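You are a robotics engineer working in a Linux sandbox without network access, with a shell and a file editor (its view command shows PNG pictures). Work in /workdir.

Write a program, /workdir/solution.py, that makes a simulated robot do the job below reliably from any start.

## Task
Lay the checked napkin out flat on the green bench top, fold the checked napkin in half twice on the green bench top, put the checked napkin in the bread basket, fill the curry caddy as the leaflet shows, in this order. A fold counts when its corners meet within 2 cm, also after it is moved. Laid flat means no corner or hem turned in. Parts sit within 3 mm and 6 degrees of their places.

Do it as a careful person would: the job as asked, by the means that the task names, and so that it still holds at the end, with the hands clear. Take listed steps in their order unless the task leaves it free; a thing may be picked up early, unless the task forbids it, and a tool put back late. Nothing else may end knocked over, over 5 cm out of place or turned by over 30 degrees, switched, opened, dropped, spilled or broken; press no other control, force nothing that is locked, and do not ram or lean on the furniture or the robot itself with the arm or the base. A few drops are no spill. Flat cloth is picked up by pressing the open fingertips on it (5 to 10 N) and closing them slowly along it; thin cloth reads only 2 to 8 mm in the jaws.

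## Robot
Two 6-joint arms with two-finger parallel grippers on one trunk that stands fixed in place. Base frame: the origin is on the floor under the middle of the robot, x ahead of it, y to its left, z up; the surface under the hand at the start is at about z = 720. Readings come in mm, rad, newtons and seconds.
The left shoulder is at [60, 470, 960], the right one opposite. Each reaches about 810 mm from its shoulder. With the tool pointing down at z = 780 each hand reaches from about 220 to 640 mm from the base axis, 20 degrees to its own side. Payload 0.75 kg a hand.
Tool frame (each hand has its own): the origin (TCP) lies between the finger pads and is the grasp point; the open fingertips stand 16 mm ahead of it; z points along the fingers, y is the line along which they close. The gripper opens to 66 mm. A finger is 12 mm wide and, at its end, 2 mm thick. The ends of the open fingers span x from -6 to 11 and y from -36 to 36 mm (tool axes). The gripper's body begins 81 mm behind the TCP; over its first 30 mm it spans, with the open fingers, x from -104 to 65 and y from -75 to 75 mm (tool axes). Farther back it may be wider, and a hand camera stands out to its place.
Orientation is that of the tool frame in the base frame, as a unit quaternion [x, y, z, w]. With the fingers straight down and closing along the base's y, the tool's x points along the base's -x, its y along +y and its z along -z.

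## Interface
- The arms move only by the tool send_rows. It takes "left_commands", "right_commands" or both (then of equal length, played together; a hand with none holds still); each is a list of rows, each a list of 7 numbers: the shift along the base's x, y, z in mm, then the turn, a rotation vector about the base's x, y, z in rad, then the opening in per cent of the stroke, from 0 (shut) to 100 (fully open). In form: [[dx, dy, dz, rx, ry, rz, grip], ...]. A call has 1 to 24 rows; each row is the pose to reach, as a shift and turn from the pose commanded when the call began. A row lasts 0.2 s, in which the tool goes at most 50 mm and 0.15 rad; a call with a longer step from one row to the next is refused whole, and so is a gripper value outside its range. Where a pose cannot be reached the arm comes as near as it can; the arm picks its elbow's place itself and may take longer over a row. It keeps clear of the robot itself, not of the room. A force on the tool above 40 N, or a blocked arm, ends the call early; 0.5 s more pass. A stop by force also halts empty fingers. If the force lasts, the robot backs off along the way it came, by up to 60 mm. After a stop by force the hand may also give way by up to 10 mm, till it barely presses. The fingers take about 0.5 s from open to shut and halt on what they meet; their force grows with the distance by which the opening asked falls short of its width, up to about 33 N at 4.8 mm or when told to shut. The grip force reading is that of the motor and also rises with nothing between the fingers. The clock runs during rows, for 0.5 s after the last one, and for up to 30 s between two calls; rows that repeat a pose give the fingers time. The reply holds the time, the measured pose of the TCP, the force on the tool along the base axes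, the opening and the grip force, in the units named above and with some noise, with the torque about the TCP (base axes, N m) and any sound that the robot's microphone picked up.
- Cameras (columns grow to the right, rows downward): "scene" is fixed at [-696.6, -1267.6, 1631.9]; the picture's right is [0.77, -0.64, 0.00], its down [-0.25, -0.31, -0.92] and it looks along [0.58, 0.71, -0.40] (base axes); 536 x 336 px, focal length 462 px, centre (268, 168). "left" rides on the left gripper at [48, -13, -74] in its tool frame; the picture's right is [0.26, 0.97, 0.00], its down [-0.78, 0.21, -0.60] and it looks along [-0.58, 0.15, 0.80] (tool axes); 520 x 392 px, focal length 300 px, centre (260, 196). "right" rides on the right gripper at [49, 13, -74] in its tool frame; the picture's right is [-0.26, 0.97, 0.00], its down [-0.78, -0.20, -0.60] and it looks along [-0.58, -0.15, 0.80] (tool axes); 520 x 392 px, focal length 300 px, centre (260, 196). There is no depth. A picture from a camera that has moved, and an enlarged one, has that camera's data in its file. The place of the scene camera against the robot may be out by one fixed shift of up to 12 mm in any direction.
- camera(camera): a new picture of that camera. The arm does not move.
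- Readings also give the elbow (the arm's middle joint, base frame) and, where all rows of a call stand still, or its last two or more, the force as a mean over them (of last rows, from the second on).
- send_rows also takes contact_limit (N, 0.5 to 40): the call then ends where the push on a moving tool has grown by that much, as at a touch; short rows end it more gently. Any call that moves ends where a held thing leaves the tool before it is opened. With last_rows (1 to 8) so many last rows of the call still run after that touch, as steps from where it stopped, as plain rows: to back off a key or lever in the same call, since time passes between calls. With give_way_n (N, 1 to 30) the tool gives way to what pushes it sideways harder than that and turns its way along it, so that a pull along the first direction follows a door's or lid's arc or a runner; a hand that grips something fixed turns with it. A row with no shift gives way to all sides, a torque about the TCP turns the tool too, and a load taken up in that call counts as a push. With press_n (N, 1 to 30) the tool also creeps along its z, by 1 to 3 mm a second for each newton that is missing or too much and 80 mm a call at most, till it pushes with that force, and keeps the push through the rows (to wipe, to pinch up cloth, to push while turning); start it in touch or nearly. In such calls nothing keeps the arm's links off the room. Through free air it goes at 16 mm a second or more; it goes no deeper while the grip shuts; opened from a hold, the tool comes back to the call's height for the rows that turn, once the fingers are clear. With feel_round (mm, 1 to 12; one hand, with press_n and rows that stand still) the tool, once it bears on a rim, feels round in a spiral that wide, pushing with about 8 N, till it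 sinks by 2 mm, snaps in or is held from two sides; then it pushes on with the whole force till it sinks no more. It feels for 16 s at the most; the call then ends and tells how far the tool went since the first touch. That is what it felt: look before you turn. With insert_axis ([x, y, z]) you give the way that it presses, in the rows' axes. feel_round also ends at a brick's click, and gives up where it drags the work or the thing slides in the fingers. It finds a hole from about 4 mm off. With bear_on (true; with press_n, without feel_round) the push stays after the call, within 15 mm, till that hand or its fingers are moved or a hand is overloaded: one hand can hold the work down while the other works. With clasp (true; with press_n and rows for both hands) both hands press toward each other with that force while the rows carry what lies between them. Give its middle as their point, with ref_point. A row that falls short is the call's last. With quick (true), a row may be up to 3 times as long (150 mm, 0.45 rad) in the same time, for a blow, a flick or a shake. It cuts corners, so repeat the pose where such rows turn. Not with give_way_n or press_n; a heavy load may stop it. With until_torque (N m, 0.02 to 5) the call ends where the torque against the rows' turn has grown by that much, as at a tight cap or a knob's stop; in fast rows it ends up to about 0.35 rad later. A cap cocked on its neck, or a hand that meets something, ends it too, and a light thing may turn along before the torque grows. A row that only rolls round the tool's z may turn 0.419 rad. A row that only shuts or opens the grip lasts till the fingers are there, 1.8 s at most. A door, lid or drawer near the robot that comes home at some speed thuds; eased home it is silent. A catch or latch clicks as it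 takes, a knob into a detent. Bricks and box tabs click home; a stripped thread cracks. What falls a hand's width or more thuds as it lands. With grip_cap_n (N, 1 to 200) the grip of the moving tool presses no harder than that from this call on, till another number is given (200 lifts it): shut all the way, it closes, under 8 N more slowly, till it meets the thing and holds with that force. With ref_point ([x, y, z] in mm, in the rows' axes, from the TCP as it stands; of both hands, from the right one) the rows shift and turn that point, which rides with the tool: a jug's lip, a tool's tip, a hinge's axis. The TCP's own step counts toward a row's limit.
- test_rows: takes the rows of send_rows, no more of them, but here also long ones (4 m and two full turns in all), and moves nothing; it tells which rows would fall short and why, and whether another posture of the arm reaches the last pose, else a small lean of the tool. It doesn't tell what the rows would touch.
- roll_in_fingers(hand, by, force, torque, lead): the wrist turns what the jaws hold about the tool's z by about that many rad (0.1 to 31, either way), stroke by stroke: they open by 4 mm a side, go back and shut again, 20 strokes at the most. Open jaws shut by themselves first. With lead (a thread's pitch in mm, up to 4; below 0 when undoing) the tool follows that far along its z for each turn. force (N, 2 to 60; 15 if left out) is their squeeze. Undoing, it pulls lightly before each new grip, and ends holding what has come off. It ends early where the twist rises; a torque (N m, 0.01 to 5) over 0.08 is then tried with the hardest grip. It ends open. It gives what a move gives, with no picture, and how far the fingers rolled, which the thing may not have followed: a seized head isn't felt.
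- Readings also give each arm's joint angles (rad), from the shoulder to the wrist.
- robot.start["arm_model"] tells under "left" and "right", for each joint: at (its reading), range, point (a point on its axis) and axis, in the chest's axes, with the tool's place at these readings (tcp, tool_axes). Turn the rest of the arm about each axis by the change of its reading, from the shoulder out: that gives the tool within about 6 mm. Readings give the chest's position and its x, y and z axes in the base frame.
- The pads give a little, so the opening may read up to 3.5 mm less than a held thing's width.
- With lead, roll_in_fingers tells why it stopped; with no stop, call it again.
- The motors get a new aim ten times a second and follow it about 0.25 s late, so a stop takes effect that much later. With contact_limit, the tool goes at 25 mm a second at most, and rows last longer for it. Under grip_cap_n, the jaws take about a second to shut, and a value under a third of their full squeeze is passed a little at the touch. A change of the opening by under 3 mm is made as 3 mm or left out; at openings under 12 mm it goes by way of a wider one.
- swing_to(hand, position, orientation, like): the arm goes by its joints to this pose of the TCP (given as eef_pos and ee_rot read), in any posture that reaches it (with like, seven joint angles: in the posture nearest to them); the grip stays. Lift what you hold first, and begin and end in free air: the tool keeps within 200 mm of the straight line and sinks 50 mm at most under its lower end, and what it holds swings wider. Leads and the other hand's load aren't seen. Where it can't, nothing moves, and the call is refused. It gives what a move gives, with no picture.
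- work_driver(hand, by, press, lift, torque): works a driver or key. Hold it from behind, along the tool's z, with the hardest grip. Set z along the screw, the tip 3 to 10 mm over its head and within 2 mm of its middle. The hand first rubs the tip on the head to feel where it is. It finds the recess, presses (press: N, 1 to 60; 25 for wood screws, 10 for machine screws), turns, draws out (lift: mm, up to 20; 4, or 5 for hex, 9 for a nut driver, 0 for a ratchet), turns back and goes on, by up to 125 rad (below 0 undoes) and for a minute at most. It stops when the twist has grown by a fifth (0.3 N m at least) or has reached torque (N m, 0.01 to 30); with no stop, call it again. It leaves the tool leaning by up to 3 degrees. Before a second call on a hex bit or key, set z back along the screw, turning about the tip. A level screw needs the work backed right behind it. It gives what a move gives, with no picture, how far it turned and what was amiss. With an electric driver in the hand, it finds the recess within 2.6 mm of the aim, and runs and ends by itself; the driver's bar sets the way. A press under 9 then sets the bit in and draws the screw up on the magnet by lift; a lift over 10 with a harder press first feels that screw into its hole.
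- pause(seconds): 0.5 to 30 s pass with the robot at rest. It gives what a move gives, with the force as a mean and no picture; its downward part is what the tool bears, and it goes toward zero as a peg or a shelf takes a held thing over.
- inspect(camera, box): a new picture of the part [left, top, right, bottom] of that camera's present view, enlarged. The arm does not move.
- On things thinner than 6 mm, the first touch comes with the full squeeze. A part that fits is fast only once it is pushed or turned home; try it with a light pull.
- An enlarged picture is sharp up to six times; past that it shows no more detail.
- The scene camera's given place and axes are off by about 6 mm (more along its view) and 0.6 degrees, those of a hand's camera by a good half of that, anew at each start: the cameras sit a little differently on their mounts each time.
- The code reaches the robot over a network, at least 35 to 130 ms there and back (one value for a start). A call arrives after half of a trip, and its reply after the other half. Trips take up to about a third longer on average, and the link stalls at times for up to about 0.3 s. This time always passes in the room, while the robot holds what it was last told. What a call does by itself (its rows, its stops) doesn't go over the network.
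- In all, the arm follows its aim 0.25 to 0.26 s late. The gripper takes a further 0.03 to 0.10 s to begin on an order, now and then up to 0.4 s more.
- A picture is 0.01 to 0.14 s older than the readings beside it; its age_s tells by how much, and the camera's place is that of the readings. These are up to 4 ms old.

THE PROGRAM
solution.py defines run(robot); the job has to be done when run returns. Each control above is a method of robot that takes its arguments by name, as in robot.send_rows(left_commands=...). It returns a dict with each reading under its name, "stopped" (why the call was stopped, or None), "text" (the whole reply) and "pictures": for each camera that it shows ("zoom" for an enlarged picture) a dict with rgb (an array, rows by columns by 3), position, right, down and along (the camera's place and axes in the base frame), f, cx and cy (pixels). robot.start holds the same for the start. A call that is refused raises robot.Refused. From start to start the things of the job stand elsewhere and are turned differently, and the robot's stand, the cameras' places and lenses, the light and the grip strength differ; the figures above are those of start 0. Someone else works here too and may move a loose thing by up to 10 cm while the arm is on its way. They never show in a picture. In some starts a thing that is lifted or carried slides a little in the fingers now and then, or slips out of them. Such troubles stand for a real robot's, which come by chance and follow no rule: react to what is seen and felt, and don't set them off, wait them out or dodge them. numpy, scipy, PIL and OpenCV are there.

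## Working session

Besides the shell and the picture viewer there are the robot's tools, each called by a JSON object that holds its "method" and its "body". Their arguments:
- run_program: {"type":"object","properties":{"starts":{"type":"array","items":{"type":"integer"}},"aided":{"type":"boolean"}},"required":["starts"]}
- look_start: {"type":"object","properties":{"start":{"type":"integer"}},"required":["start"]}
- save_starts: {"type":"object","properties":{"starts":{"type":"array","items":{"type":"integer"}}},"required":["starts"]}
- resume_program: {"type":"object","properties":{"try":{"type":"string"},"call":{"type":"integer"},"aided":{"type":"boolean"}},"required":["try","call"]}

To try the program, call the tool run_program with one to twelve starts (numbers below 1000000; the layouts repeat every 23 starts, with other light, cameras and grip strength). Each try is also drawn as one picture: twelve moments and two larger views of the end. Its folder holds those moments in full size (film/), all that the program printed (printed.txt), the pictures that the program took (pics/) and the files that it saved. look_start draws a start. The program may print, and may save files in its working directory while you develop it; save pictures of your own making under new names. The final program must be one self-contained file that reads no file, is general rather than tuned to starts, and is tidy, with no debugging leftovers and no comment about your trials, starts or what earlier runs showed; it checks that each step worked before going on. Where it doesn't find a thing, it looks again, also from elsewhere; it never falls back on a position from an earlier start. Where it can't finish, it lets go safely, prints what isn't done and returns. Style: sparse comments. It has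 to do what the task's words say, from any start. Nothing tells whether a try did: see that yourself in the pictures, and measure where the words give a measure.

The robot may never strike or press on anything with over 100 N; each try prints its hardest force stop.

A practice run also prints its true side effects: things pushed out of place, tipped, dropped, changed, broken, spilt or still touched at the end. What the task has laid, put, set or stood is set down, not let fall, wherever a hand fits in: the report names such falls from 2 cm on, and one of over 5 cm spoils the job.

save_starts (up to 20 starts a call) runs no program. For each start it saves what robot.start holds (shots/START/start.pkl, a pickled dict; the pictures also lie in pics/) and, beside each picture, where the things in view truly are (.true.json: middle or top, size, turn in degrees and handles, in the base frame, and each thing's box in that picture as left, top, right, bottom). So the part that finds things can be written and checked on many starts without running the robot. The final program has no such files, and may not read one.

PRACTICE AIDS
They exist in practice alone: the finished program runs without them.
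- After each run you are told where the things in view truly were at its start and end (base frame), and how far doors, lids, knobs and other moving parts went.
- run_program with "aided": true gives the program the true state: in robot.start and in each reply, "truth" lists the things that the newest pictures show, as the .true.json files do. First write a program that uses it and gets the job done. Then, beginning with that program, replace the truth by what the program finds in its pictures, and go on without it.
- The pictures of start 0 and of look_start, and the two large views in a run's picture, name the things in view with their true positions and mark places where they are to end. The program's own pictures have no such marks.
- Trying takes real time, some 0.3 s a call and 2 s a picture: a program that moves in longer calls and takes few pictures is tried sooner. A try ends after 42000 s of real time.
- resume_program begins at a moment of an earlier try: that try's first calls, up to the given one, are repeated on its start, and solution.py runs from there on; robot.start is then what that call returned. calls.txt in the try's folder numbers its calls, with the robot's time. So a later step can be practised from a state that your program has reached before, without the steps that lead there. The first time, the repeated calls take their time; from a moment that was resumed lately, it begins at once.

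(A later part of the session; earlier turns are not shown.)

```bash
cd /workdir && cat src/e_cloth.py src/z_main.py exp/t8.py exp/trace.py
```

```text
# ---------------------------------------------------------------- seeing the napkin

FINE = 2.0
GRID = np.dstack(np.meshgrid(np.arange(120, 740, FINE), np.arange(-500, 440, FINE), indexing="ij"))
CHECK = 35.0
PINCH = 60.0
HEM_INSET = 41.0
CORNER_GAP = 12.5


def on_grid(field, xy, outside=0.0):
    return sample(field, (np.asarray(xy)[..., ::-1] - GRID[0, 0, ::-1]) / FINE, outside)


class Cloth:
    """The napkin's outline and weave as seen from above; earlier views count first."""

    def __init__(self, views, bench, height=2.0, least=0.06):
        cover, self.dye = np.zeros((2, *GRID.shape[:2]), np.float32)
        self.unseen = np.ones(GRID.shape[:2], bool)
        for v in views:
            uv = v.pixels(GRID, height)
            new = self.unseen & (sample(v.free, uv) > 0.99)
            cover[new] = sample(v.mask("napkin"), uv)[new]
            self.dye[new] = 1 - np.exp(-sample(v.a, uv)[new])
            self.unseen &= ~new
        mask = (cover > 0.5) & (on_map(bench.to_leaflet, GRID) > 6) & (bench.to_caddy(GRID) > 4)
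        mask &= GRID[..., 0] > bench.front - 8
        for key in set(LOOSE) & set(bench.parts):
            for xy in (bench.parts[key], views[0].onto(views[0].pixels(bench.parts[key], ROUND[key[0]][1]), height)):
                mask &= np.linalg.norm(GRID - xy, axis=2) > 27
        mask = cv2.morphologyEx(mask.astype(np.uint8), cv2.MORPH_CLOSE, disc(3))
        self.mask = ndimage.binary_fill_holes(largest(opened(mask, 3), self.dye > 0.55))
        self.points = GRID[self.mask]
        self.area = len(self.points) * FINE ** 2 / NAPKIN ** 2
        self.found = self.area > least
        if not self.found:
            return
        self.middle = self.points.mean(0)
        self.depth = FINE * (ndimage.distance_transform_edt(self.mask) - ndimage.distance_transform_edt(~self.mask))
        line = max(cv2.findContours(self.mask.astype(np.uint8), cv2.RETR_EXTERNAL, cv2.CHAIN_APPROX_NONE)[0], key=len)
        self.outline = GRID[line[:, 0, 1], line[:, 0, 0]]
        hidden = on_grid(cv2.dilate((self.unseen & (GRID[..., 0] > bench.front + 8)).astype(np.uint8), disc(5)), self.outline) > 0
        self.hidden = self.outline[hidden].mean(0) if hidden.sum() > 3 else None

    def distance(self, xy):
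        return -on_grid(self.depth, xy, -999.0)

    def hem_likeness(self, edge, inward):
        """How much the weave inside each edge point looks like flat cloth that ends in a hem there."""
        deep, along = [g.ravel() for g in np.meshgrid(np.arange(3, 72, 3.0), np.arange(-18, 19, 3.0))]
        across = inward[:, ::-1] * vec(-1, 1)
        xy = edge[:, None] + deep[:, None] * inward[:, None] + along[:, None] * across[:, None]
        dye = on_grid(self.dye, xy)
        dye -= dye.mean(1, keepdims=True)
        rows, columns = [dye @ np.exp(2j * math.pi * u / CHECK) / len(u) for u in (deep, along)]
        flat = np.clip(4 * abs(rows) * abs(columns) / (dye.var(1) + 1e-6) / 0.8, 0, 1)
        # a hem runs along the middle of a stripe
        return flat, flat * np.cos(np.angle(rows)) ** 4

    def holds(self):
        """Places to pinch just inside the outline: edge point, inward direction, flatness and hem likeness."""
        line = ndimage.gaussian_filter1d(self.outline, 1.0, axis=0, mode="wrap")
        along = np.roll(line, -7, 0) - np.roll(line, 7, 0)
        inward = along[:, ::-1] * vec(-1, 1) / (np.linalg.norm(along, axis=1, keepdims=True) + 1e-9)
        inward *= np.sign((self.distance(line - 5 * inward) - self.distance(line + 5 * inward)).sum())
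        edge, inward = (line - inward * FINE / 2)[::2], inward[::2]
        tips = [edge + inward * (HEM_INSET + k * PINCH / 2) for k in (-1, 0, 1)]
        fits = (self.distance(tips[0]) < -7) & (self.distance(tips[1]) < -14) & (self.distance(tips[2]) < -12)
        edge, inward = edge[fits], inward[fits]
        return (edge, inward, *self.hem_likeness(edge, inward))

    def weave_shift(self, view, xy, facing):
        """How far the checks round xy lie, in a close picture, from where they were seen from above."""
        axes = rz(facing)[:2, :2]
        local = np.dstack(np.meshgrid(*[np.arange(-44, 45, 2.0)] * 2)).reshape(-1, 2)
        points = xy + local @ axes.T
        uv = view.pixels(points, 2)
        keep = (sample(view.free, uv) > 0.99) & (self.distance(points) < -8)
        if keep.sum() < 250:
            return np.zeros(2)
        phase = local[keep] * 2 * math.pi / CHECK
        dyes = np.c_[1 - np.exp(-sample(view.a, uv)), on_grid(self.dye, points)][keep]
        fit = np.linalg.lstsq(np.c_[np.cos(phase), np.sin(phase), np.ones(len(phase))], dyes, rcond=None)[0]
        waves = fit[:2] + 1j * fit[2:4]
        return axes @ np.angle(waves[:, 0] / waves[:, 1]) * CHECK / (2 * math.pi)

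    def box(self):
        """Corners of the smallest rectangle round the napkin."""
        (x, y), (a, b), turn = cv2.minAreaRect(self.outline.astype(np.float32))
        return cv2.boxPoints(((x, y), (a + FINE, b + FINE), turn)).astype(float)

    def sides(self):
        box = self.box()
        return sorted([box[1] - box[0], box[2] - box[1]], key=norm)

    def turn(self):
        return angle(self.sides()[1])

    def reach(self, start, ahead):
        """How far the cloth goes on from a point on it."""
        steps = np.arange(0, 250.0)
        return float(np.argmax(self.distance(start + np.outer(steps, ahead)) > 0))

    def corner(self, near, inward):
        """Where the edges meet that run from near there along the rows of `inward`, and how far off the cloth stays."""
        local = (self.outline - near) @ inward.T
        local = local[(local < 80).all(1)]
        if not len(local):
            return None
        xy = near + (local.min(0) - FINE / 2) @ inward
        return xy, float(self.distance(xy))

    def corners(self):
        box = self.box()
        found = [self.corner(box[i], np.array([unit(box[i - k] - box[i]) for k in (1, 3)])) for i in range(4)]
        return np.array([c[0] if c else xy for c, xy in zip(found, box)])

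    def lengths(self):
        corners = self.corners()
        return np.sort(np.linalg.norm(corners - np.roll(corners, 1, 0), axis=1))

    def bite(self):
        """How deep the worst gap in a corner or an edge is."""
        corners = self.corners()
        return float(self.distance(np.linspace(corners, np.roll(corners, 1, 0), 40)).max())

    def is_flat(self):
        return self.area > 0.95 and self.lengths()[0] > NAPKIN - 12 and self.bite() < CORNER_GAP

    def is_folded(self, length):
        """Whether the layers lie on each other as a rectangle that long and half a napkin wide."""
        wide, long = map(norm, self.sides())
        return bool(NAPKIN / 2 - 22 < wide < NAPKIN / 2 + 10 and length - 22 < long < length + 14
                    and (self.distance(self.box()) < 20).all())


# ---------------------------------------------------------------- the job

# fingertips and attitude of each hand for the first look round
SURVEY = ((((300, 450, 1085), 0, -0.35), ((300, -220, 1085), 0.5, -0.15)),
          (((400, 480, 1005), 0.9, -0.3), ((335, 25, 1065), 1.2, 0.45)),
          (((300, 330, 1045), -0.5, -0.25), ((280, -40, 965), 0.6, 0.1)),
          (((280, 440, 1135), -0.2, -0.2), ((276, -138, 1195), 1.73, 0.2, 0.06)),
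          (((275, 190, 1190), -0.09, 0.31, -1.93), ((350, -300, 1085), 0.9, -0.3)),
          (((388, 75, 1230), 1.24, 0.92, -1.62), ((330, -330, 985), 0.2, -0.3)))


def survey(rig):
    """Looks over the bench with both hands and fits the arms to the pictures."""
    views = [rig.look(h) for h in HANDS]
    for shift in ((0, 0, 0), (30, 50, -40), (20, -50, -60)):
        for stop in SURVEY:
            rig.swing({h: (vec(*s[0]) + shift, tool(*s[1:]), STROKE) for h, s in zip(HANDS, stop)})
            views += [rig.look(h) for h in HANDS]
        parts, basket = calibrate(rig.arms, views)
        if basket is not None and all(("ring", c) in parts for c in COLOURS):
            return Bench(views, parts, basket)
    raise Failed("the basket or the caddy was not found")


def run(robot):
    rig = Rig(robot)
_le=Hold.lay_edge
def le(self,end,facing,way,**k):
    if not k: print('     VARIANT',{'v':0},'way',way)
    _le(self,end,facing,way,**k)
Hold.lay_edge=le
_fl=Hold.fling
def fl(self,end,facing,way,path):
    _fl(self,end,facing,way,path); show('flung'); snap('flung'); napkin_truth('flung')
    if path is FOLD_FLING: scene('flung',vec(400,80,740),170)
Hold.fling=fl
_press=Rig.press
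def press(self,hands,force):
    if force==6: snap('low',hands)
    _press(self,hands,force)
Rig.press=press
def body(rig):
    G['bench']=bench=survey(rig); print('survey t=%.0f'%G['spy'].t,len(bench.parts),bench.front,bench.work,bench.basket); save_state()
    parts=Parts(rig,bench); basket=Basket(rig,bench); nap=Napkin(rig,bench,parts,basket)
    G['limit']=430
    cloth=nap.look(); basket.make_room(nap.work,cloth); cloth=nap.make_room(cloth); save_state()
    for turn in range(12):
        if true_open()>.965 or G['spy'].t>(290 if true_open()>.93 else 380): break
        G['turn']=turn
        try: nap.unfold(cloth,turn)
        except Slipped: nap.drop()
        cloth=nap.look()
    if true_open()<.93: return
    if nap.in_the_way(cloth): cloth=nap.make_room(cloth)
    for f in (nap.first_fold,nap.second_fold):
        print('BASE',G['spy'].n); f(cloth); cloth=nap.look()
    if not cloth.area<.32: return
    start=basket.find(); basket.slide(vec(370,-125,start[2]-wrap(start[2],math.pi/2)+.25),cloth); print('BASE3',G['spy'].n); save_state()
    nap.stow(cloth); rig.home(); basket.find(); napkin_truth('end')

import sys, os, pickle, time
START = int(os.getcwd().split('start')[-1].split('_')[0]) if 'start' in os.getcwd() else -1
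class Tee:
    def __init__(s): s.f=open('log.txt','w')
    def write(s,x): s.f.write(x); s.f.flush()
    def flush(s): pass
np.set_printoptions(precision=1,suppress=True,linewidth=250)
STACK=[]
class Spy:
    def __init__(s,robot): s.r=robot; s.start=robot.start; s.Refused=robot.Refused; s.log=[]; s.n=0; s.tag=''; s.truth=robot.start.get('truth'); s.t=robot.start.get('time_s',0); s.T={}; s.fmax=0; s.times=[]; s.t0=time.time()
    def __getattr__(s,name):
        def call(**k):
            if s.t>G.get('limit',1e9): G['limit']=1e9; raise TimeUp
            t0=time.time(); r=getattr(s.r,name)(**k); s.n+=1; s.last=r
            s.times.append((s.n,name,'.'.join(STACK[-2:]),r.get('time_s',s.t)-s.t,time.time()-t0)); s.t=r.get('time_s',s.t)
            if r.get('truth'): s.truth=r['truth']; s.T.update({t['name']:t for t in s.truth})
            for p in (r.get('pictures') or {}).values():
                p=dict(p); rgb=p.pop('rgb'); p['jpg']=cv2.imencode('.png',np.asarray(rgb,np.uint8))[1]
                p.update(cam=k.get('camera'),truth=r.get('truth'),tag=s.tag or '.'.join(STACK[-2:]),n=s.n,t=s.t); s.log.append(p)
            if name=='send_rows':
                extra=[l[:260] for l in r['text'].split('\n') if l and not l.startswith(('time_s','left_','right_','chest','left joints','right joints','stops so far','head pan'))]
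                if extra: print('   ! call',s.n,'t=%.1f'%s.t,'.'.join(STACK[-2:]),extra)
            return r
        return call
G={}
def brief(x):
    if isinstance(x,Cloth): return 'Cloth(%.2f)'%x.area
    if isinstance(x,dict): return '{'+' '.join(f'{brief(k)}:{brief(v)}' for k,v in x.items())+'}'
    if isinstance(x,(tuple,list)): return '('+' '.join(map(brief,x))+')'
    if isinstance(x,(float,np.floating)): return '%.2f'%x
    if isinstance(x,np.ndarray): return str(x) if x.size<5 else 'M'
    return str(x) if isinstance(x,(str,int,bool,np.bool_,type(None))) else '_'
def traced(cls,name,after=None,quiet=False):
    f=getattr(cls,name)
    def w(self,*a,**k):
        spy=G['spy']; STACK.append(name); n0=spy.n; r='EXC'
        try: r=f(self,*a,**k); return r
        finally:
            if not quiet: print(' '*len(STACK)+f'{name} #{n0}-{spy.n} t={spy.t:.0f}',brief(a)[:150],'->',brief(r)[:200])
            if after: after(self,a,r)
            STACK.pop()
    setattr(cls,name,w)
def napkin_truth(tag=''):
    for t in G['spy'].truth or []:
        if 'own_corners' in t:
            C=np.array(t['own_corners'],float); d=lambda i,j:int(norm(C[i]-C[j]))
            print('NAP',tag,'#%d'%G['spy'].n,(C-vec(0,0,720)).astype(int).tolist(),t['lies_open'],'top',t['top_z']-720,'sides',[d(i,i-3) for i in range(4)],'diag',d(0,2),d(1,3))
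def scene(tag,c=None,r=260):
    spy=G['spy']; old,spy.tag=spy.tag,tag
    if 'scene' not in G: G['scene']=spy.start.get('pictures',{}).get('scene') or spy.camera(camera='scene')['pictures']['scene']
    p=G['scene']; X=(vec(400,30,860) if c is None else c)-p['position']; z=X@p['along']; u=p['cx']+p['f']*(X@p['right'])/z; v=p['cy']+p['f']*(X@p['down'])/z; k=p['f']*r/z
    spy.inspect(camera='scene',box=[int(x) for x in (max(0,u-k*1.33),max(0,v-k),min(536,u+k*1.33),min(336,v+k))]); spy.tag=old; napkin_truth(tag)
def snap(tag,hands=HANDS):
    spy=G['spy']; old,spy.tag=spy.tag,tag
    for h in hands: spy.camera(camera=h)
    spy.tag=old
def show(tag,hands=HANDS):
    g=G['rig']; print('   ',tag,*[f"{h[0]} {g.pose(h)[0]-vec(0,0,720)} F{np.array(g.read.get(h+'_mean force',g.read[h+'_force']))} o{g.opening(h)}" for h in hands])
def part_truth(key):
    for n,t in G['spy'].T.items():
        w=n.split()
        if (w[-1],w[0])==tuple(key): return np.r_[t['centre'][:2],t['centre'][2]-720]
def save_state():
    g=G['rig']; pickle.dump(dict(x={h:g.arms[h].x for h in HANDS},bench=dict(G['bench'].__dict__,cloth=None) if 'bench' in G else None,extra=G.get('extra')),open('state.pkl','wb'))
def load_state(rig,path):
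    S=pickle.load(open(path,'rb')); b=Bench.__new__(Bench); b.__dict__=S['bench']
    for h in HANDS: rig.arms[h].x=S['x'][h]
    G['bench']=b; G['extra']=S.get('extra'); return b
def run(robot):
    sys.stdout=Tee(); G['spy']=Spy(robot); G['rig']=rig=Rig(G['spy'])
    try: body(rig)
    except Exception:
        import traceback; traceback.print_exc(file=sys.stdout); print('EXCEPTION',file=sys.stderr)
    save_state(); pickle.dump(G['spy'].log,open('log.pkl','wb')); pickle.dump(G['spy'].times,open('times.pkl','wb')); print('END t=%.0f real %.0f'%(G['spy'].t,time.time()-G['spy'].t0))
traced(Parts,'spot',lambda s,a,r:None if r is None or isinstance(r,str) or part_truth(a[0]) is None else print('      vs truth',r-vec(0,0,720)-part_truth(a[0])))
for n in ('search','pick','move_aside','seat','aim','sits','park','find_caddy','set_down'): traced(Parts,n)
for n in ('find','slide'): traced(Basket,n)
traced(Napkin,'look',lambda s,a,r:(napkin_truth('look'),None if isinstance(r,str) else print('     seen',r.corners().round().astype(int).tolist(),'box',np.linalg.norm(r.sides(),axis=1),'lengths',r.lengths(),'bite %.1f'%r.bite(),'D',spread_of())))
for n in ('pull','make_room','spread','first_fold','second_fold','stow','drop'): traced(Napkin,n)
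traced(Hold,'pinch',lambda s,a,r:(print('     spots',brief(s.spots),'leans',brief(s.leans),'floor',brief(s.floor)),show('up',s.hands),snap('up',s.hands),napkin_truth('up')),quiet=True)
traced(Hold,'stretch',lambda s,a,r:(print('     gap %.0f'%s.gap),scene('hang')),quiet=True)
traced(Rig,'press',lambda s,a,r:show('touch',a[0]),quiet=True)
class TimeUp(Exception): pass
def caddy_truth():
    for n,t in G['spy'].T.items():
        if n.endswith('caddy'): return {c:np.array(t['centre'][:2])+(k-1)*72*heading(math.radians(t['yaw'])) for k,c in enumerate(COLOURS)}
traced(Cloth,'weave_shift')
def true_corners():
    return np.array([t['own_corners'] for t in G['spy'].truth if 'own_corners' in t][0],float)[:,:2]
def true3():
    return np.array([t['own_corners'] for t in G['spy'].truth if 'own_corners' in t][0],float)
def true_open():
    return [t['lies_open'] for t in G['spy'].truth if 'own_corners' in t][0]
def spread_of():
    C=true3(); return sorted(int(norm(C[i]-C[j])) for i in range(4) for j in range(i))
def after(tag,pic=False,hands=False):
    def f(s,a,r):
        if hands: show(tag,getattr(s,'hands',HANDS))
        if pic: scene(tag,vec(400,20,750),190)
        else: snap(tag,['right']); napkin_truth(tag)
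    return f
traced(Hold,'fling',after('flung',hands=True),quiet=True)
traced(Hold,'topple',after('toppled',True),quiet=True)
traced(Hold,'slide',lambda s,a,r:(print('     leans',brief(s.leans)),show('slid')),quiet=True)
traced(Napkin,'near_corners',lambda s,a,r:(show('nc'),napkin_truth('nc')))
for n in ('lay_lower_half','lay_upper_half','smooth'): traced(Napkin,n)
```

```bash
cd /workdir && cat src/a_geom.py src/c_rig.py src/d_bench.py
```

```text
"""Lays out and folds the napkin, puts it in the basket, then fills the curry caddy."""
import itertools
import math

import cv2
import numpy as np
from scipy import ndimage
from scipy.optimize import least_squares
from scipy.spatial.transform import Rotation

HANDS = ("left", "right")
SIDE = {"left": -1.0, "right": 1.0}
BENCH = 720.0
TIP = 16.0
UP = np.array([0.0, 0.0, 1.0])


class Failed(Exception):
    pass


# ---------------------------------------------------------------- geometry

def vec(*a):
    return np.array(a, float)


def norm(v):
    return float(np.linalg.norm(v))


def unit(v):
    return np.asarray(v, float) / (norm(v) + 1e-12)


def heading(a):
    return vec(math.cos(a), math.sin(a))


def angle(v):
    return math.atan2(v[1], v[0])


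def wrap(a, period=2 * math.pi):
    return (a + period / 2) % period - period / 2


def perp(v):
    return vec(-v[1], v[0])


def above(xy, height=0.0):
    return vec(xy[0], xy[1], BENCH + height)


def rot(v):
    return cv2.Rodrigues(np.asarray(v, float))[0]


def rotvec(m):
    return Rotation.from_matrix(m).as_rotvec()


def rz(a):
    c, s = math.cos(a), math.sin(a)
    return np.array([[c, -s, 0], [s, c, 0], [0, 0, 1.0]])


def ry(a):
    c, s = math.cos(a), math.sin(a)
    return np.array([[c, 0, s], [0, 1.0, 0], [-s, 0, c]])


def tool(yaw, lean=0.0, toward=None):
    """Fingers down, closing across `yaw`, their tips swung by `lean` toward `toward`."""
    toward = yaw if toward is None else toward
    return rz(toward) @ ry(-lean) @ rz(yaw - toward) @ ry(math.pi)


# ---------------------------------------------------------------- arm model

LOW = vec(-3.054, -1.815, 0.035, -3.054, -1.833, -3.054)
HIGH = vec(3.054, 1.222, 3.107, 3.054, 2.199, 3.054)
UPPER, BEND, FORE, HAND = 305.9, 0.1963, 300.0, 200.0


def shoulder(h):
    return vec(60, -470 * SIDE[h], 960)


def bearing(h, p):
    return angle(np.asarray(p)[:2] - shoulder(h)[:2])


def chain(h, q):
    """Elbow, wrist, TCP, forearm frame, wrist frame and tool frame at joint angles q."""
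    s = SIDE[h]
    base = rz(s * q[0])
    fore = base @ ry(q[1] + q[2])
    rolled = fore @ rz(s * q[3])
    r = rolled @ ry(q[4]) @ rz(s * q[5])
    elbow = shoulder(h) + UPPER * (base @ ry(q[1] + BEND))[:, 2]
    wrist = elbow + FORE * fore[:, 2]
    return elbow, wrist, wrist + HAND * r[:, 2], fore, rolled, r


def ik(h, p, r):
    s = SIDE[h]
    w = p - HAND * r[:, 2] - shoulder(h)
    c = (w @ w - UPPER ** 2 - FORE ** 2) / (2 * UPPER * FORE)
    e = math.acos(max(-1.0, min(1.0, c)))
    up = math.atan2(math.hypot(w[0], w[1]), w[2]) - math.atan2(FORE * math.sin(e), UPPER + FORE * math.cos(e))
    m = (rz(angle(w)) @ ry(up + e)).T @ r
    return vec(s * angle(w), up - BEND, e + BEND, s * math.atan2(m[1, 2], m[0, 2]),
               math.acos(max(-1.0, min(1.0, m[2, 2]))), s * math.atan2(m[2, 1], -m[2, 0]))


def reachable(h, p, r, spare=0.0):
    """Whether the pose is within the joints' ranges, with neither elbow nor wrist stretched straight."""
    q = ik(h, p, r)
    inside = (q > LOW + 0.08).all() and (q < HIGH - 0.08).all() and abs(q[5]) < 2.95 - 2 * spare
    return bool(inside and q[2] > 0.55 and q[4] > 0.3 + spare)


def weight_torques(h, q):
    elbow, wrist, _, fore, rolled, r = chain(h, q)
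    s = shoulder(h)
    hand = wrist + 85 * r[:, 2]
    lever = [(0, UP), (0.8 * (elbow - s) / 2 + 0.7 * ((elbow + wrist) / 2 - s) + 0.9 * (hand - s), fore[:, 1]),
             (0.7 * (wrist - elbow) / 2 + 0.9 * (hand - elbow), fore[:, 1]),
             (0.9 * (hand - wrist), SIDE[h] * fore[:, 2]), (0.9 * (hand - wrist), rolled[:, 1])]
    return vec(0, *[(a[0] * x[1] - a[1] * x[0]) * -0.00981 for a, x in lever[1:]], 0)


# ---------------------------------------------------------------- moving the hands

STROKE = 66.0
DOWN = {"insert_axis": [0, 0, -1]}
STAND_FRONT, STAND_TOP = 172.0, 885.0
HOME = {"left": (vec(340, 380, 900), tool(-0.4), STROKE), "right": (vec(340, -360, 900), tool(0.4), STROKE)}
# how far each joint trails its aim through friction
TRAIL = np.radians([0.33, 0.38, 0.25, 0.3, 0.2, 0.2])
STIFFNESS = vec(218, 218, 218, 115, 115, 115)


class Rig:
    """Moves the fingertips to true poses. A pose is (tip, rotation); openings are in mm."""

    def __init__(self, robot):
        self.robot = robot
        self.read = robot.start
        self.arms = {h: Arm(h) for h in HANDS}
        self.grip = {h: self.opening(h) for h in HANDS}
        self.way = {h: np.zeros(6) for h in HANDS}
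        self.braced = {h: np.zeros(6) for h in HANDS}
        self.tint = {h: None for h in HANDS}

    def joints(self, h):
        r = Rotation.from_quat(self.read[h + "_ee_rot"]).as_matrix()
        return ik(h, np.asarray(self.read[h + "_eef_pos"], float), r)

    def pose(self, h):
        p, r = self.arms[h].true(self.joints(h))
        return p + TIP * r[:, 2], r

    def opening(self, h):
        return self.read[h + "_opening"]

    def look(self, h, box=None):
        reply = self.robot.camera(camera=h) if box is None else self.robot.inspect(camera=h, box=box)
        view = View(self.arms[h], next(iter(reply["pictures"].values())), self.tint[h])
        if box is None:
            self.tint[h] = view.tint
        return view

    def send(self, rows, **options):
        self.read = self.robot.send_rows(**{h + "_commands": r for h, r in rows.items()}, **options)
        for h, r in rows.items():
            self.grip[h] = r[-1][6] * STROKE / 100
        return not self.read["stopped"] and "out of reach" not in self.read["text"]

    def set_grip(self, openings, rows=1, **options):
        """Opens or shuts the hands in place, evenly over so many rows."""
        return self.send({h: [[0.0] * 6 + [float(g)] for g in np.linspace(self.grip[h], to, rows + 1)[1:] * 100 / STROKE]
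                          for h, to in openings.items()}, **options)

    def follow(self, paths, **options):
        """Plays a list of (tip, rotation, opening) for each hand, one a row."""
        pace = 3.0 if options.get("quick") else 1.0
        while any(paths.values()):
            # a call's rows are turns from its first pose, so they must stay under half a turn
            count = min(next((i for i, p in enumerate(path[:24]) if norm(rotvec(p[1] @ path[0][1].T)) > 2.4), 24)
                        for path in paths.values())
            rows = {}
            for h, path in paths.items():
                q = self.joints(h)
                start = chain(h, q + TRAIL * self.way[h])
                rows[h] = []
                last = np.zeros(6)
                for tip, r, opening in path[:count]:
                    to = self.arms[h].reading_for(tip, r)
                    self.way[h] = np.clip(self.way[h] + (to - q) / 0.001, -1, 1)
                    q = to
                    aim = chain(h, q + TRAIL * self.way[h])
                    step = np.r_[aim[2] - start[2], rotvec(aim[5] @ start[5].T)] - last
                    last = last + step / max(1.0, norm(step[:3]) / 49.5 / pace, norm(step[3:]) / 0.148 / pace)
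                    rows[h].append([*map(float, last), float(np.clip(opening * 100 / STROKE, 0, 100))])
            if not self.send(rows, **options):
                return False
            paths = {h: path[count:] for h, path in paths.items()}
        return True

    def swing(self, goals, quick=True):
        """Takes the hands through free air by their joints, easing in and out."""
        ends = {h: (joints_at(h, *self.pose(h)), joints_at(h, *g[:2])) for h, g in goals.items()}
        share = np.linspace(0, 1, 9)
        speed = 0.0
        for h, (a, b) in ends.items():
            poses = [chain(h, a + (b - a) * t) for t in share]
            speed = max(speed, *[8 * max(norm(p[2] - q[2]) / 44, norm(rotvec(p[5] @ q[5].T)) / 0.13)
                                 for p, q in zip(poses, poses[1:])])
        steps = np.r_[0.5, np.ones(int(speed / (2.4 if quick else 1.0))), 0.5, 0.15]
        share = np.cumsum(steps) / steps.sum()
        paths = {h: [(*pose_at(h, a + (b - a) * t), (*goals[h], self.grip[h])[2]) for t in share]
                 for h, (a, b) in ends.items()}
        return self.follow(paths, quick=True)

    def move(self, goals, step=44.0, turn=0.13, **options):
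        """Takes each hand through its list of poses; a third item is the opening to reach."""
        paths = {h: [] for h in goals}
        at = {h: (*self.pose(h), self.grip[h]) for h in goals}
        for leg in zip(*goals.values()):
            to = {h: (*g, at[h][2])[:3] for h, g in zip(goals, leg)}
            spin = {h: rotvec(to[h][1] @ at[h][1].T) for h in goals}
            count = math.ceil(max(max((norm(to[h][0] - at[h][0] - TIP * (to[h][1] - at[h][1])[:, 2])) / step,
                                      norm(spin[h]) / turn, 0.1) for h in goals))
            for h in goals:
                (p0, r0, g0), (p1, _, g1) = at[h], to[h]
                paths[h] += [(p0 + (p1 - p0) * t, rot(spin[h] * t) @ r0, g0 + (g1 - g0) * t)
                             for t in np.arange(1, count + 1) / count]
            at = to
        return self.follow(paths, **options)

    def go(self, h, *poses, **options):
        return self.move({h: poses}, **options)

    def settle(self, h, tip, r, within):
        """Goes to a pose and corrects what the soft joints leave over."""
        for _ in range(3):
            if not self.go(h, (tip, r)):
                return False
            if norm(self.pose(h)[0] - tip) < within:
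                break
        return True

    def glide(self, h, tip, r, heights):
        """Comes down to a pose at a slant, in ever shorter steps, so that no joint has to turn back."""
        slant = rz(bearing(h, tip)) @ vec(-0.35, 0.3, 1)
        for height in heights:
            self.go(h, (tip + height * slant, r))

    def touch(self, hands, force, rows=6):
        """Lowers the fingertips till they press with that force."""
        self.set_grip({h: self.grip[h] for h in hands}, rows, press_n=force, **DOWN)

    def press(self, hands, force):
        """Presses straight down on both fingertips; the aim is turned against the way the soft joints give."""
        rows = {}
        for h in hands:
            q = self.joints(h)
            now = chain(h, q)
            lever = vec(*[chain(h, q + step)[2][2] - now[2][2] for step in np.eye(6) * 0.001])
            aim = chain(h, q - force * lever / STIFFNESS)
            self.braced[h] = brace = np.r_[aim[2] - now[2], rotvec(aim[5] @ now[5].T)]
            rows[h] = [[*(brace * t * vec(1, 1, 0, 1, 1, 1)), self.grip[h] * 100 / STROKE] for t in (0, 0.15, 0.4, 0.6, 0.8, 1)]
        self.send(rows, press_n=force, **DOWN)

    def lift(self, hands, height):
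        """Ends a press and goes straight up."""
        before = {h: self.joints(h) for h in hands}
        self.send({h: [[*(vec(0, 0, height * up, 0, 0, 0) - self.braced[h] * t), self.grip[h] * 100 / STROKE]
                       for t, up in ((0.6, 0), (1, 0.2), (1, 0.6), (1, 1))] for h in hands})
        for h in hands:
            self.way[h] = np.clip((self.joints(h) - before[h]) / 0.001, -1, 1)

    def home(self, hands=HANDS):
        self.rise(HANDS, 125)
        self.part()
        away = {h: HOME[h] for h in hands if norm(self.pose(h)[0] - HOME[h][0]) > 30}
        if away:
            self.swing(away)

    def part(self):
        """Takes the hands away from each other, so that they can swing freely."""
        poses = {h: self.pose(h) for h in HANDS}
        if hands_apart(*poses.values()) < 60:
            self.move({h: [(p + 70 * unit(shoulder(h) - p), r)] for h, (p, r) in poses.items()})

    def rise(self, hands, height):
        poses = {h: self.pose(h) for h in hands}
        low = {h: [(above(p, height), r)] for h, (p, r) in poses.items() if p[2] < BENCH + height - 25}
        if low:
            self.move(low)


# balls that cover a hand: place from the fingertips in tool axes, and radius
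BALLS = np.array([[x, y, -120, 30] for x in (-76, -20, 37) for y in (-47, 0, 47)]
                 + [[3, y, z, 22] for y in (-18, 18) for z in (-30, -70)] + [[0, 0, -170, 55], [0, 0, -220, 55]], float)


def joints_at(h, tip, r):
    return ik(h, tip - TIP * r[:, 2], r)


def pose_at(h, q):
    c = chain(h, q)
    return c[2] + TIP * c[5][:, 2], c[5]


def hand_balls(h, tip, r):
    elbow, wrist = chain(h, joints_at(h, tip, r))[:2]
    forearm = [[*(wrist + (elbow - wrist) * t), 45] for t in (0.25, 0.5, 0.75, 1)]
    return np.vstack([np.c_[tip + BALLS[:, :3] @ r.T, BALLS[:, 3]], forearm])


def hands_apart(left, right):
    a, b = hand_balls("left", *left[:2]), hand_balls("right", *right[:2])
    return float((np.linalg.norm(a[:, None, :3] - b[:, :3], axis=2) - a[:, 3:] - b[:, 3]).min())


def can_reach(h, tip, r, spare=0.0):
    """Whether the joints allow the pose and the hand stays off the robot's own stand."""
    balls = tip + BALLS[:, :3] @ r.T
    off_stand = np.maximum(balls[:, 0] - STAND_FRONT, balls[:, 2] - STAND_TOP) > BALLS[:, 3]
    return bool(off_stand.all()) and reachable(h, tip - TIP * r[:, 2], r, spare)


def viewpoint(h, xy, height, yaws=None, elbow=0.0):
    """A pose from which the camera sees xy between the fingers, as nearly from above as it can."""
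    shift, turn = nominal_mount(h)
    ray = turn @ unit(vec(0.07 * SIDE[h], 0, 1))
    toward = bearing(h, xy)
    for back in np.arange(0, 1.3, 0.08):
        eye = above(xy - heading(toward) * back * height, height)
        for yaw in toward - SIDE[h] * vec(0.6, 1.2, 1.8) if yaws is None else yaws:
            axis = np.cross(tool(yaw) @ ray, unit(above(xy) - eye))
            r = rot(unit(axis) * math.asin(norm(axis))) @ tool(yaw)
            tip = eye - r @ shift + TIP * r[:, 2]
            if can_reach(h, tip, r) and joints_at(h, tip, r)[2] > elbow:
                return tip, r, STROKE
    raise Failed("a place on the bench is out of the cameras' reach")


# ---------------------------------------------------------------- the bench and what stands on it

CELL = 4.0
MAP = np.dstack(np.meshgrid(np.arange(120, 820, CELL), np.arange(-640, 820, CELL), indexing="ij"))
LOOSE = [(kind, colour) for kind in ("pot", "lid") for colour in COLOURS]
CADDY_HALF = (110.0, 38.0)
NAPKIN = 330.0
# where both hands can work close together: the middle of the napkin folded once, and the second fold
HALF_PLACE, QUARTER_PLACE = vec(390, 55, 0.45), vec(420, 35, -0.6)


def disc(cells):
    return cv2.getStructuringElement(cv2.MORPH_ELLIPSE, (cells, cells))


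def opened(mask, cells):
    return cv2.morphologyEx(mask.astype(np.uint8), cv2.MORPH_OPEN, disc(cells)) > 0


def largest(mask, weight=None):
    count, label = cv2.connectedComponents(mask.astype(np.uint8), connectivity=4)
    size = np.bincount(label.ravel(), (mask if weight is None else mask & weight).ravel(), count)
    return (label == size.argmax()) & mask


def filled_hull(mask):
    out = np.zeros(mask.shape, np.uint8)
    if mask.any():
        cv2.fillConvexPoly(out, cv2.convexHull(np.argwhere(mask)[:, ::-1].astype(np.int32)), 1)
    return out > 0


def distance_to(mask):
    return CELL * (ndimage.distance_transform_edt(~mask) - ndimage.distance_transform_edt(mask))


def on_map(field, xy):
    return sample(field, (np.asarray(xy)[..., 1::-1] - MAP[0, 0, ::-1]) / CELL, 999.0)


class Bench:
    """The bench top as a map, with the places of the things on it."""

    def __init__(self, views, parts, basket):
        self.parts, self.basket = parts, basket
        free = np.zeros(MAP.shape[:2], bool)
        for v in views:
            uv = v.pixels(MAP)
            seen = (sample(v.free, uv) > 0.99) & (np.linalg.norm(MAP - v.p[:2], axis=2) < 1.3 * (v.p[2] - BENCH))
            free |= seen & (sample(v.mask("bench"), uv) > 0.9)
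        top = filled_hull(largest(opened(free, 5)))
        self.front = float(np.median(MAP[top.argmax(0), 0, 0][top.any(0)])) + 8
        self.to_wall = distance_to(~top[len(top) // 2][None].repeat(len(top), 0))
        known = self.to_parts(MAP) < 12
        known |= self.to_caddy(MAP) < 12
        known |= box_distance(MAP, basket, BASKET / 2) < 15
        holes = opened(top & ~free & ~known, 7)
        # the leaflet is the large thing at the back
        back = largest(holes, MAP[..., 0] > 700)
        self.to_leaflet = distance_to(filled_hull(back & (MAP[..., 0] > 560)))
        self.work = self.work_place()
        self.cloth = None

    def note(self, view):
        """Takes over the places of the pots and lids in a picture, and tells which they are."""
        found = {}
        for key, (xy, *_) in find_parts(view).items():
            raised = view.onto(view.pixels(xy, ROUND[key[0]][1]), SEATED[key[0]])
            if key in LOOSE and on_map(self.to_leaflet, xy) > 0:
                found[key] = raised if self.to_caddy(raised) < -8 else xy
        self.parts.update(found)
        return found

    def note_caddy(self, view):
        """Follows the caddy, with what stands in it, to where the picture shows its board."""
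        last = self.caddy()
        wood = opened(sample(view.mask("wood"), view.pixels(MAP, 12)) > 0.5, 2) & (self.to_leaflet > 5)
        board = largest(cv2.dilate(wood.astype(np.uint8), disc(5)) > 0, wood & (self.to_caddy(MAP) < 110)) & wood
        if board.sum() < 150:
            return False
        centre, size, turn = cv2.minAreaRect(MAP[board].astype(np.float32))
        if abs(max(size) - 2 * CADDY_HALF[0]) > 20 or abs(min(size) - 2 * CADDY_HALF[1]) > 15:
            return False
        turn = wrap(math.radians(turn + 90 * (size[1] > size[0])) - last[2], math.pi)
        self.parts.update({k: centre + rz(turn)[:2, :2] @ (xy - last[:2])
                           for k, xy in self.parts.items() if self.to_caddy(xy) < 0})
        return True

    def caddy(self):
        rings = np.array([self.parts["ring", c] for c in COLOURS])
        return np.r_[rings.mean(0), angle(rings[2] - rings[0])]

    def to_caddy(self, xy):
        return box_distance(xy, self.caddy(), CADDY_HALF)

    def to_work(self, xy):
        """How far xy is from where the napkin will lie, open or folded."""
        return np.minimum(box_distance(xy, np.r_[self.work, 0], NAPKIN / 2),
                          box_distance(xy, HALF_PLACE, (NAPKIN / 4, NAPKIN / 2)) + 12)

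    def to_parts(self, xy, but=None):
        others = [self.parts[k] for k in LOOSE if k in self.parts and k != but] + [vec(9999, 0)]
        return np.linalg.norm(np.asarray(xy)[..., None, :] - np.array(others), axis=-1).min(-1) - 25

    def headroom(self, h, tip, r):
        """How far the hand and forearm stay from the walls and the leaflet, which slopes back."""
        balls = hand_balls(h, tip, r)
        height = balls[:, 2] - BENCH - balls[:, 3] / 2
        leaflet = on_map(self.to_leaflet, balls[:, :2] - np.outer(np.minimum(0.33 * height, 80), (1, 0)))
        return float((np.minimum(np.maximum(leaflet, height - 260), on_map(self.to_wall, balls)) - balls[:, 3]).min())

    def work_place(self):
        """Where the open napkin has most room, near the middle between the arms."""
        rim = np.array([p for u in np.linspace(-1, 1, 17) for p in ((u, 1), (1, u))]) * NAPKIN / 2
        places = [vec(x, y) for x in np.arange(395, 460, 5.0) for y in np.arange(-60, 70, 5.0)]
        return max(places, key=lambda c: min(self.to_caddy(c + rim).min(), 40)
                   + min(on_map(self.to_leaflet, c + rim).min(), 18)
                   + 3 * min(c[0] - NAPKIN / 2 - self.front, 4) - 0.1 * abs(c[1] - 20) - 0.1 * c[0])
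```

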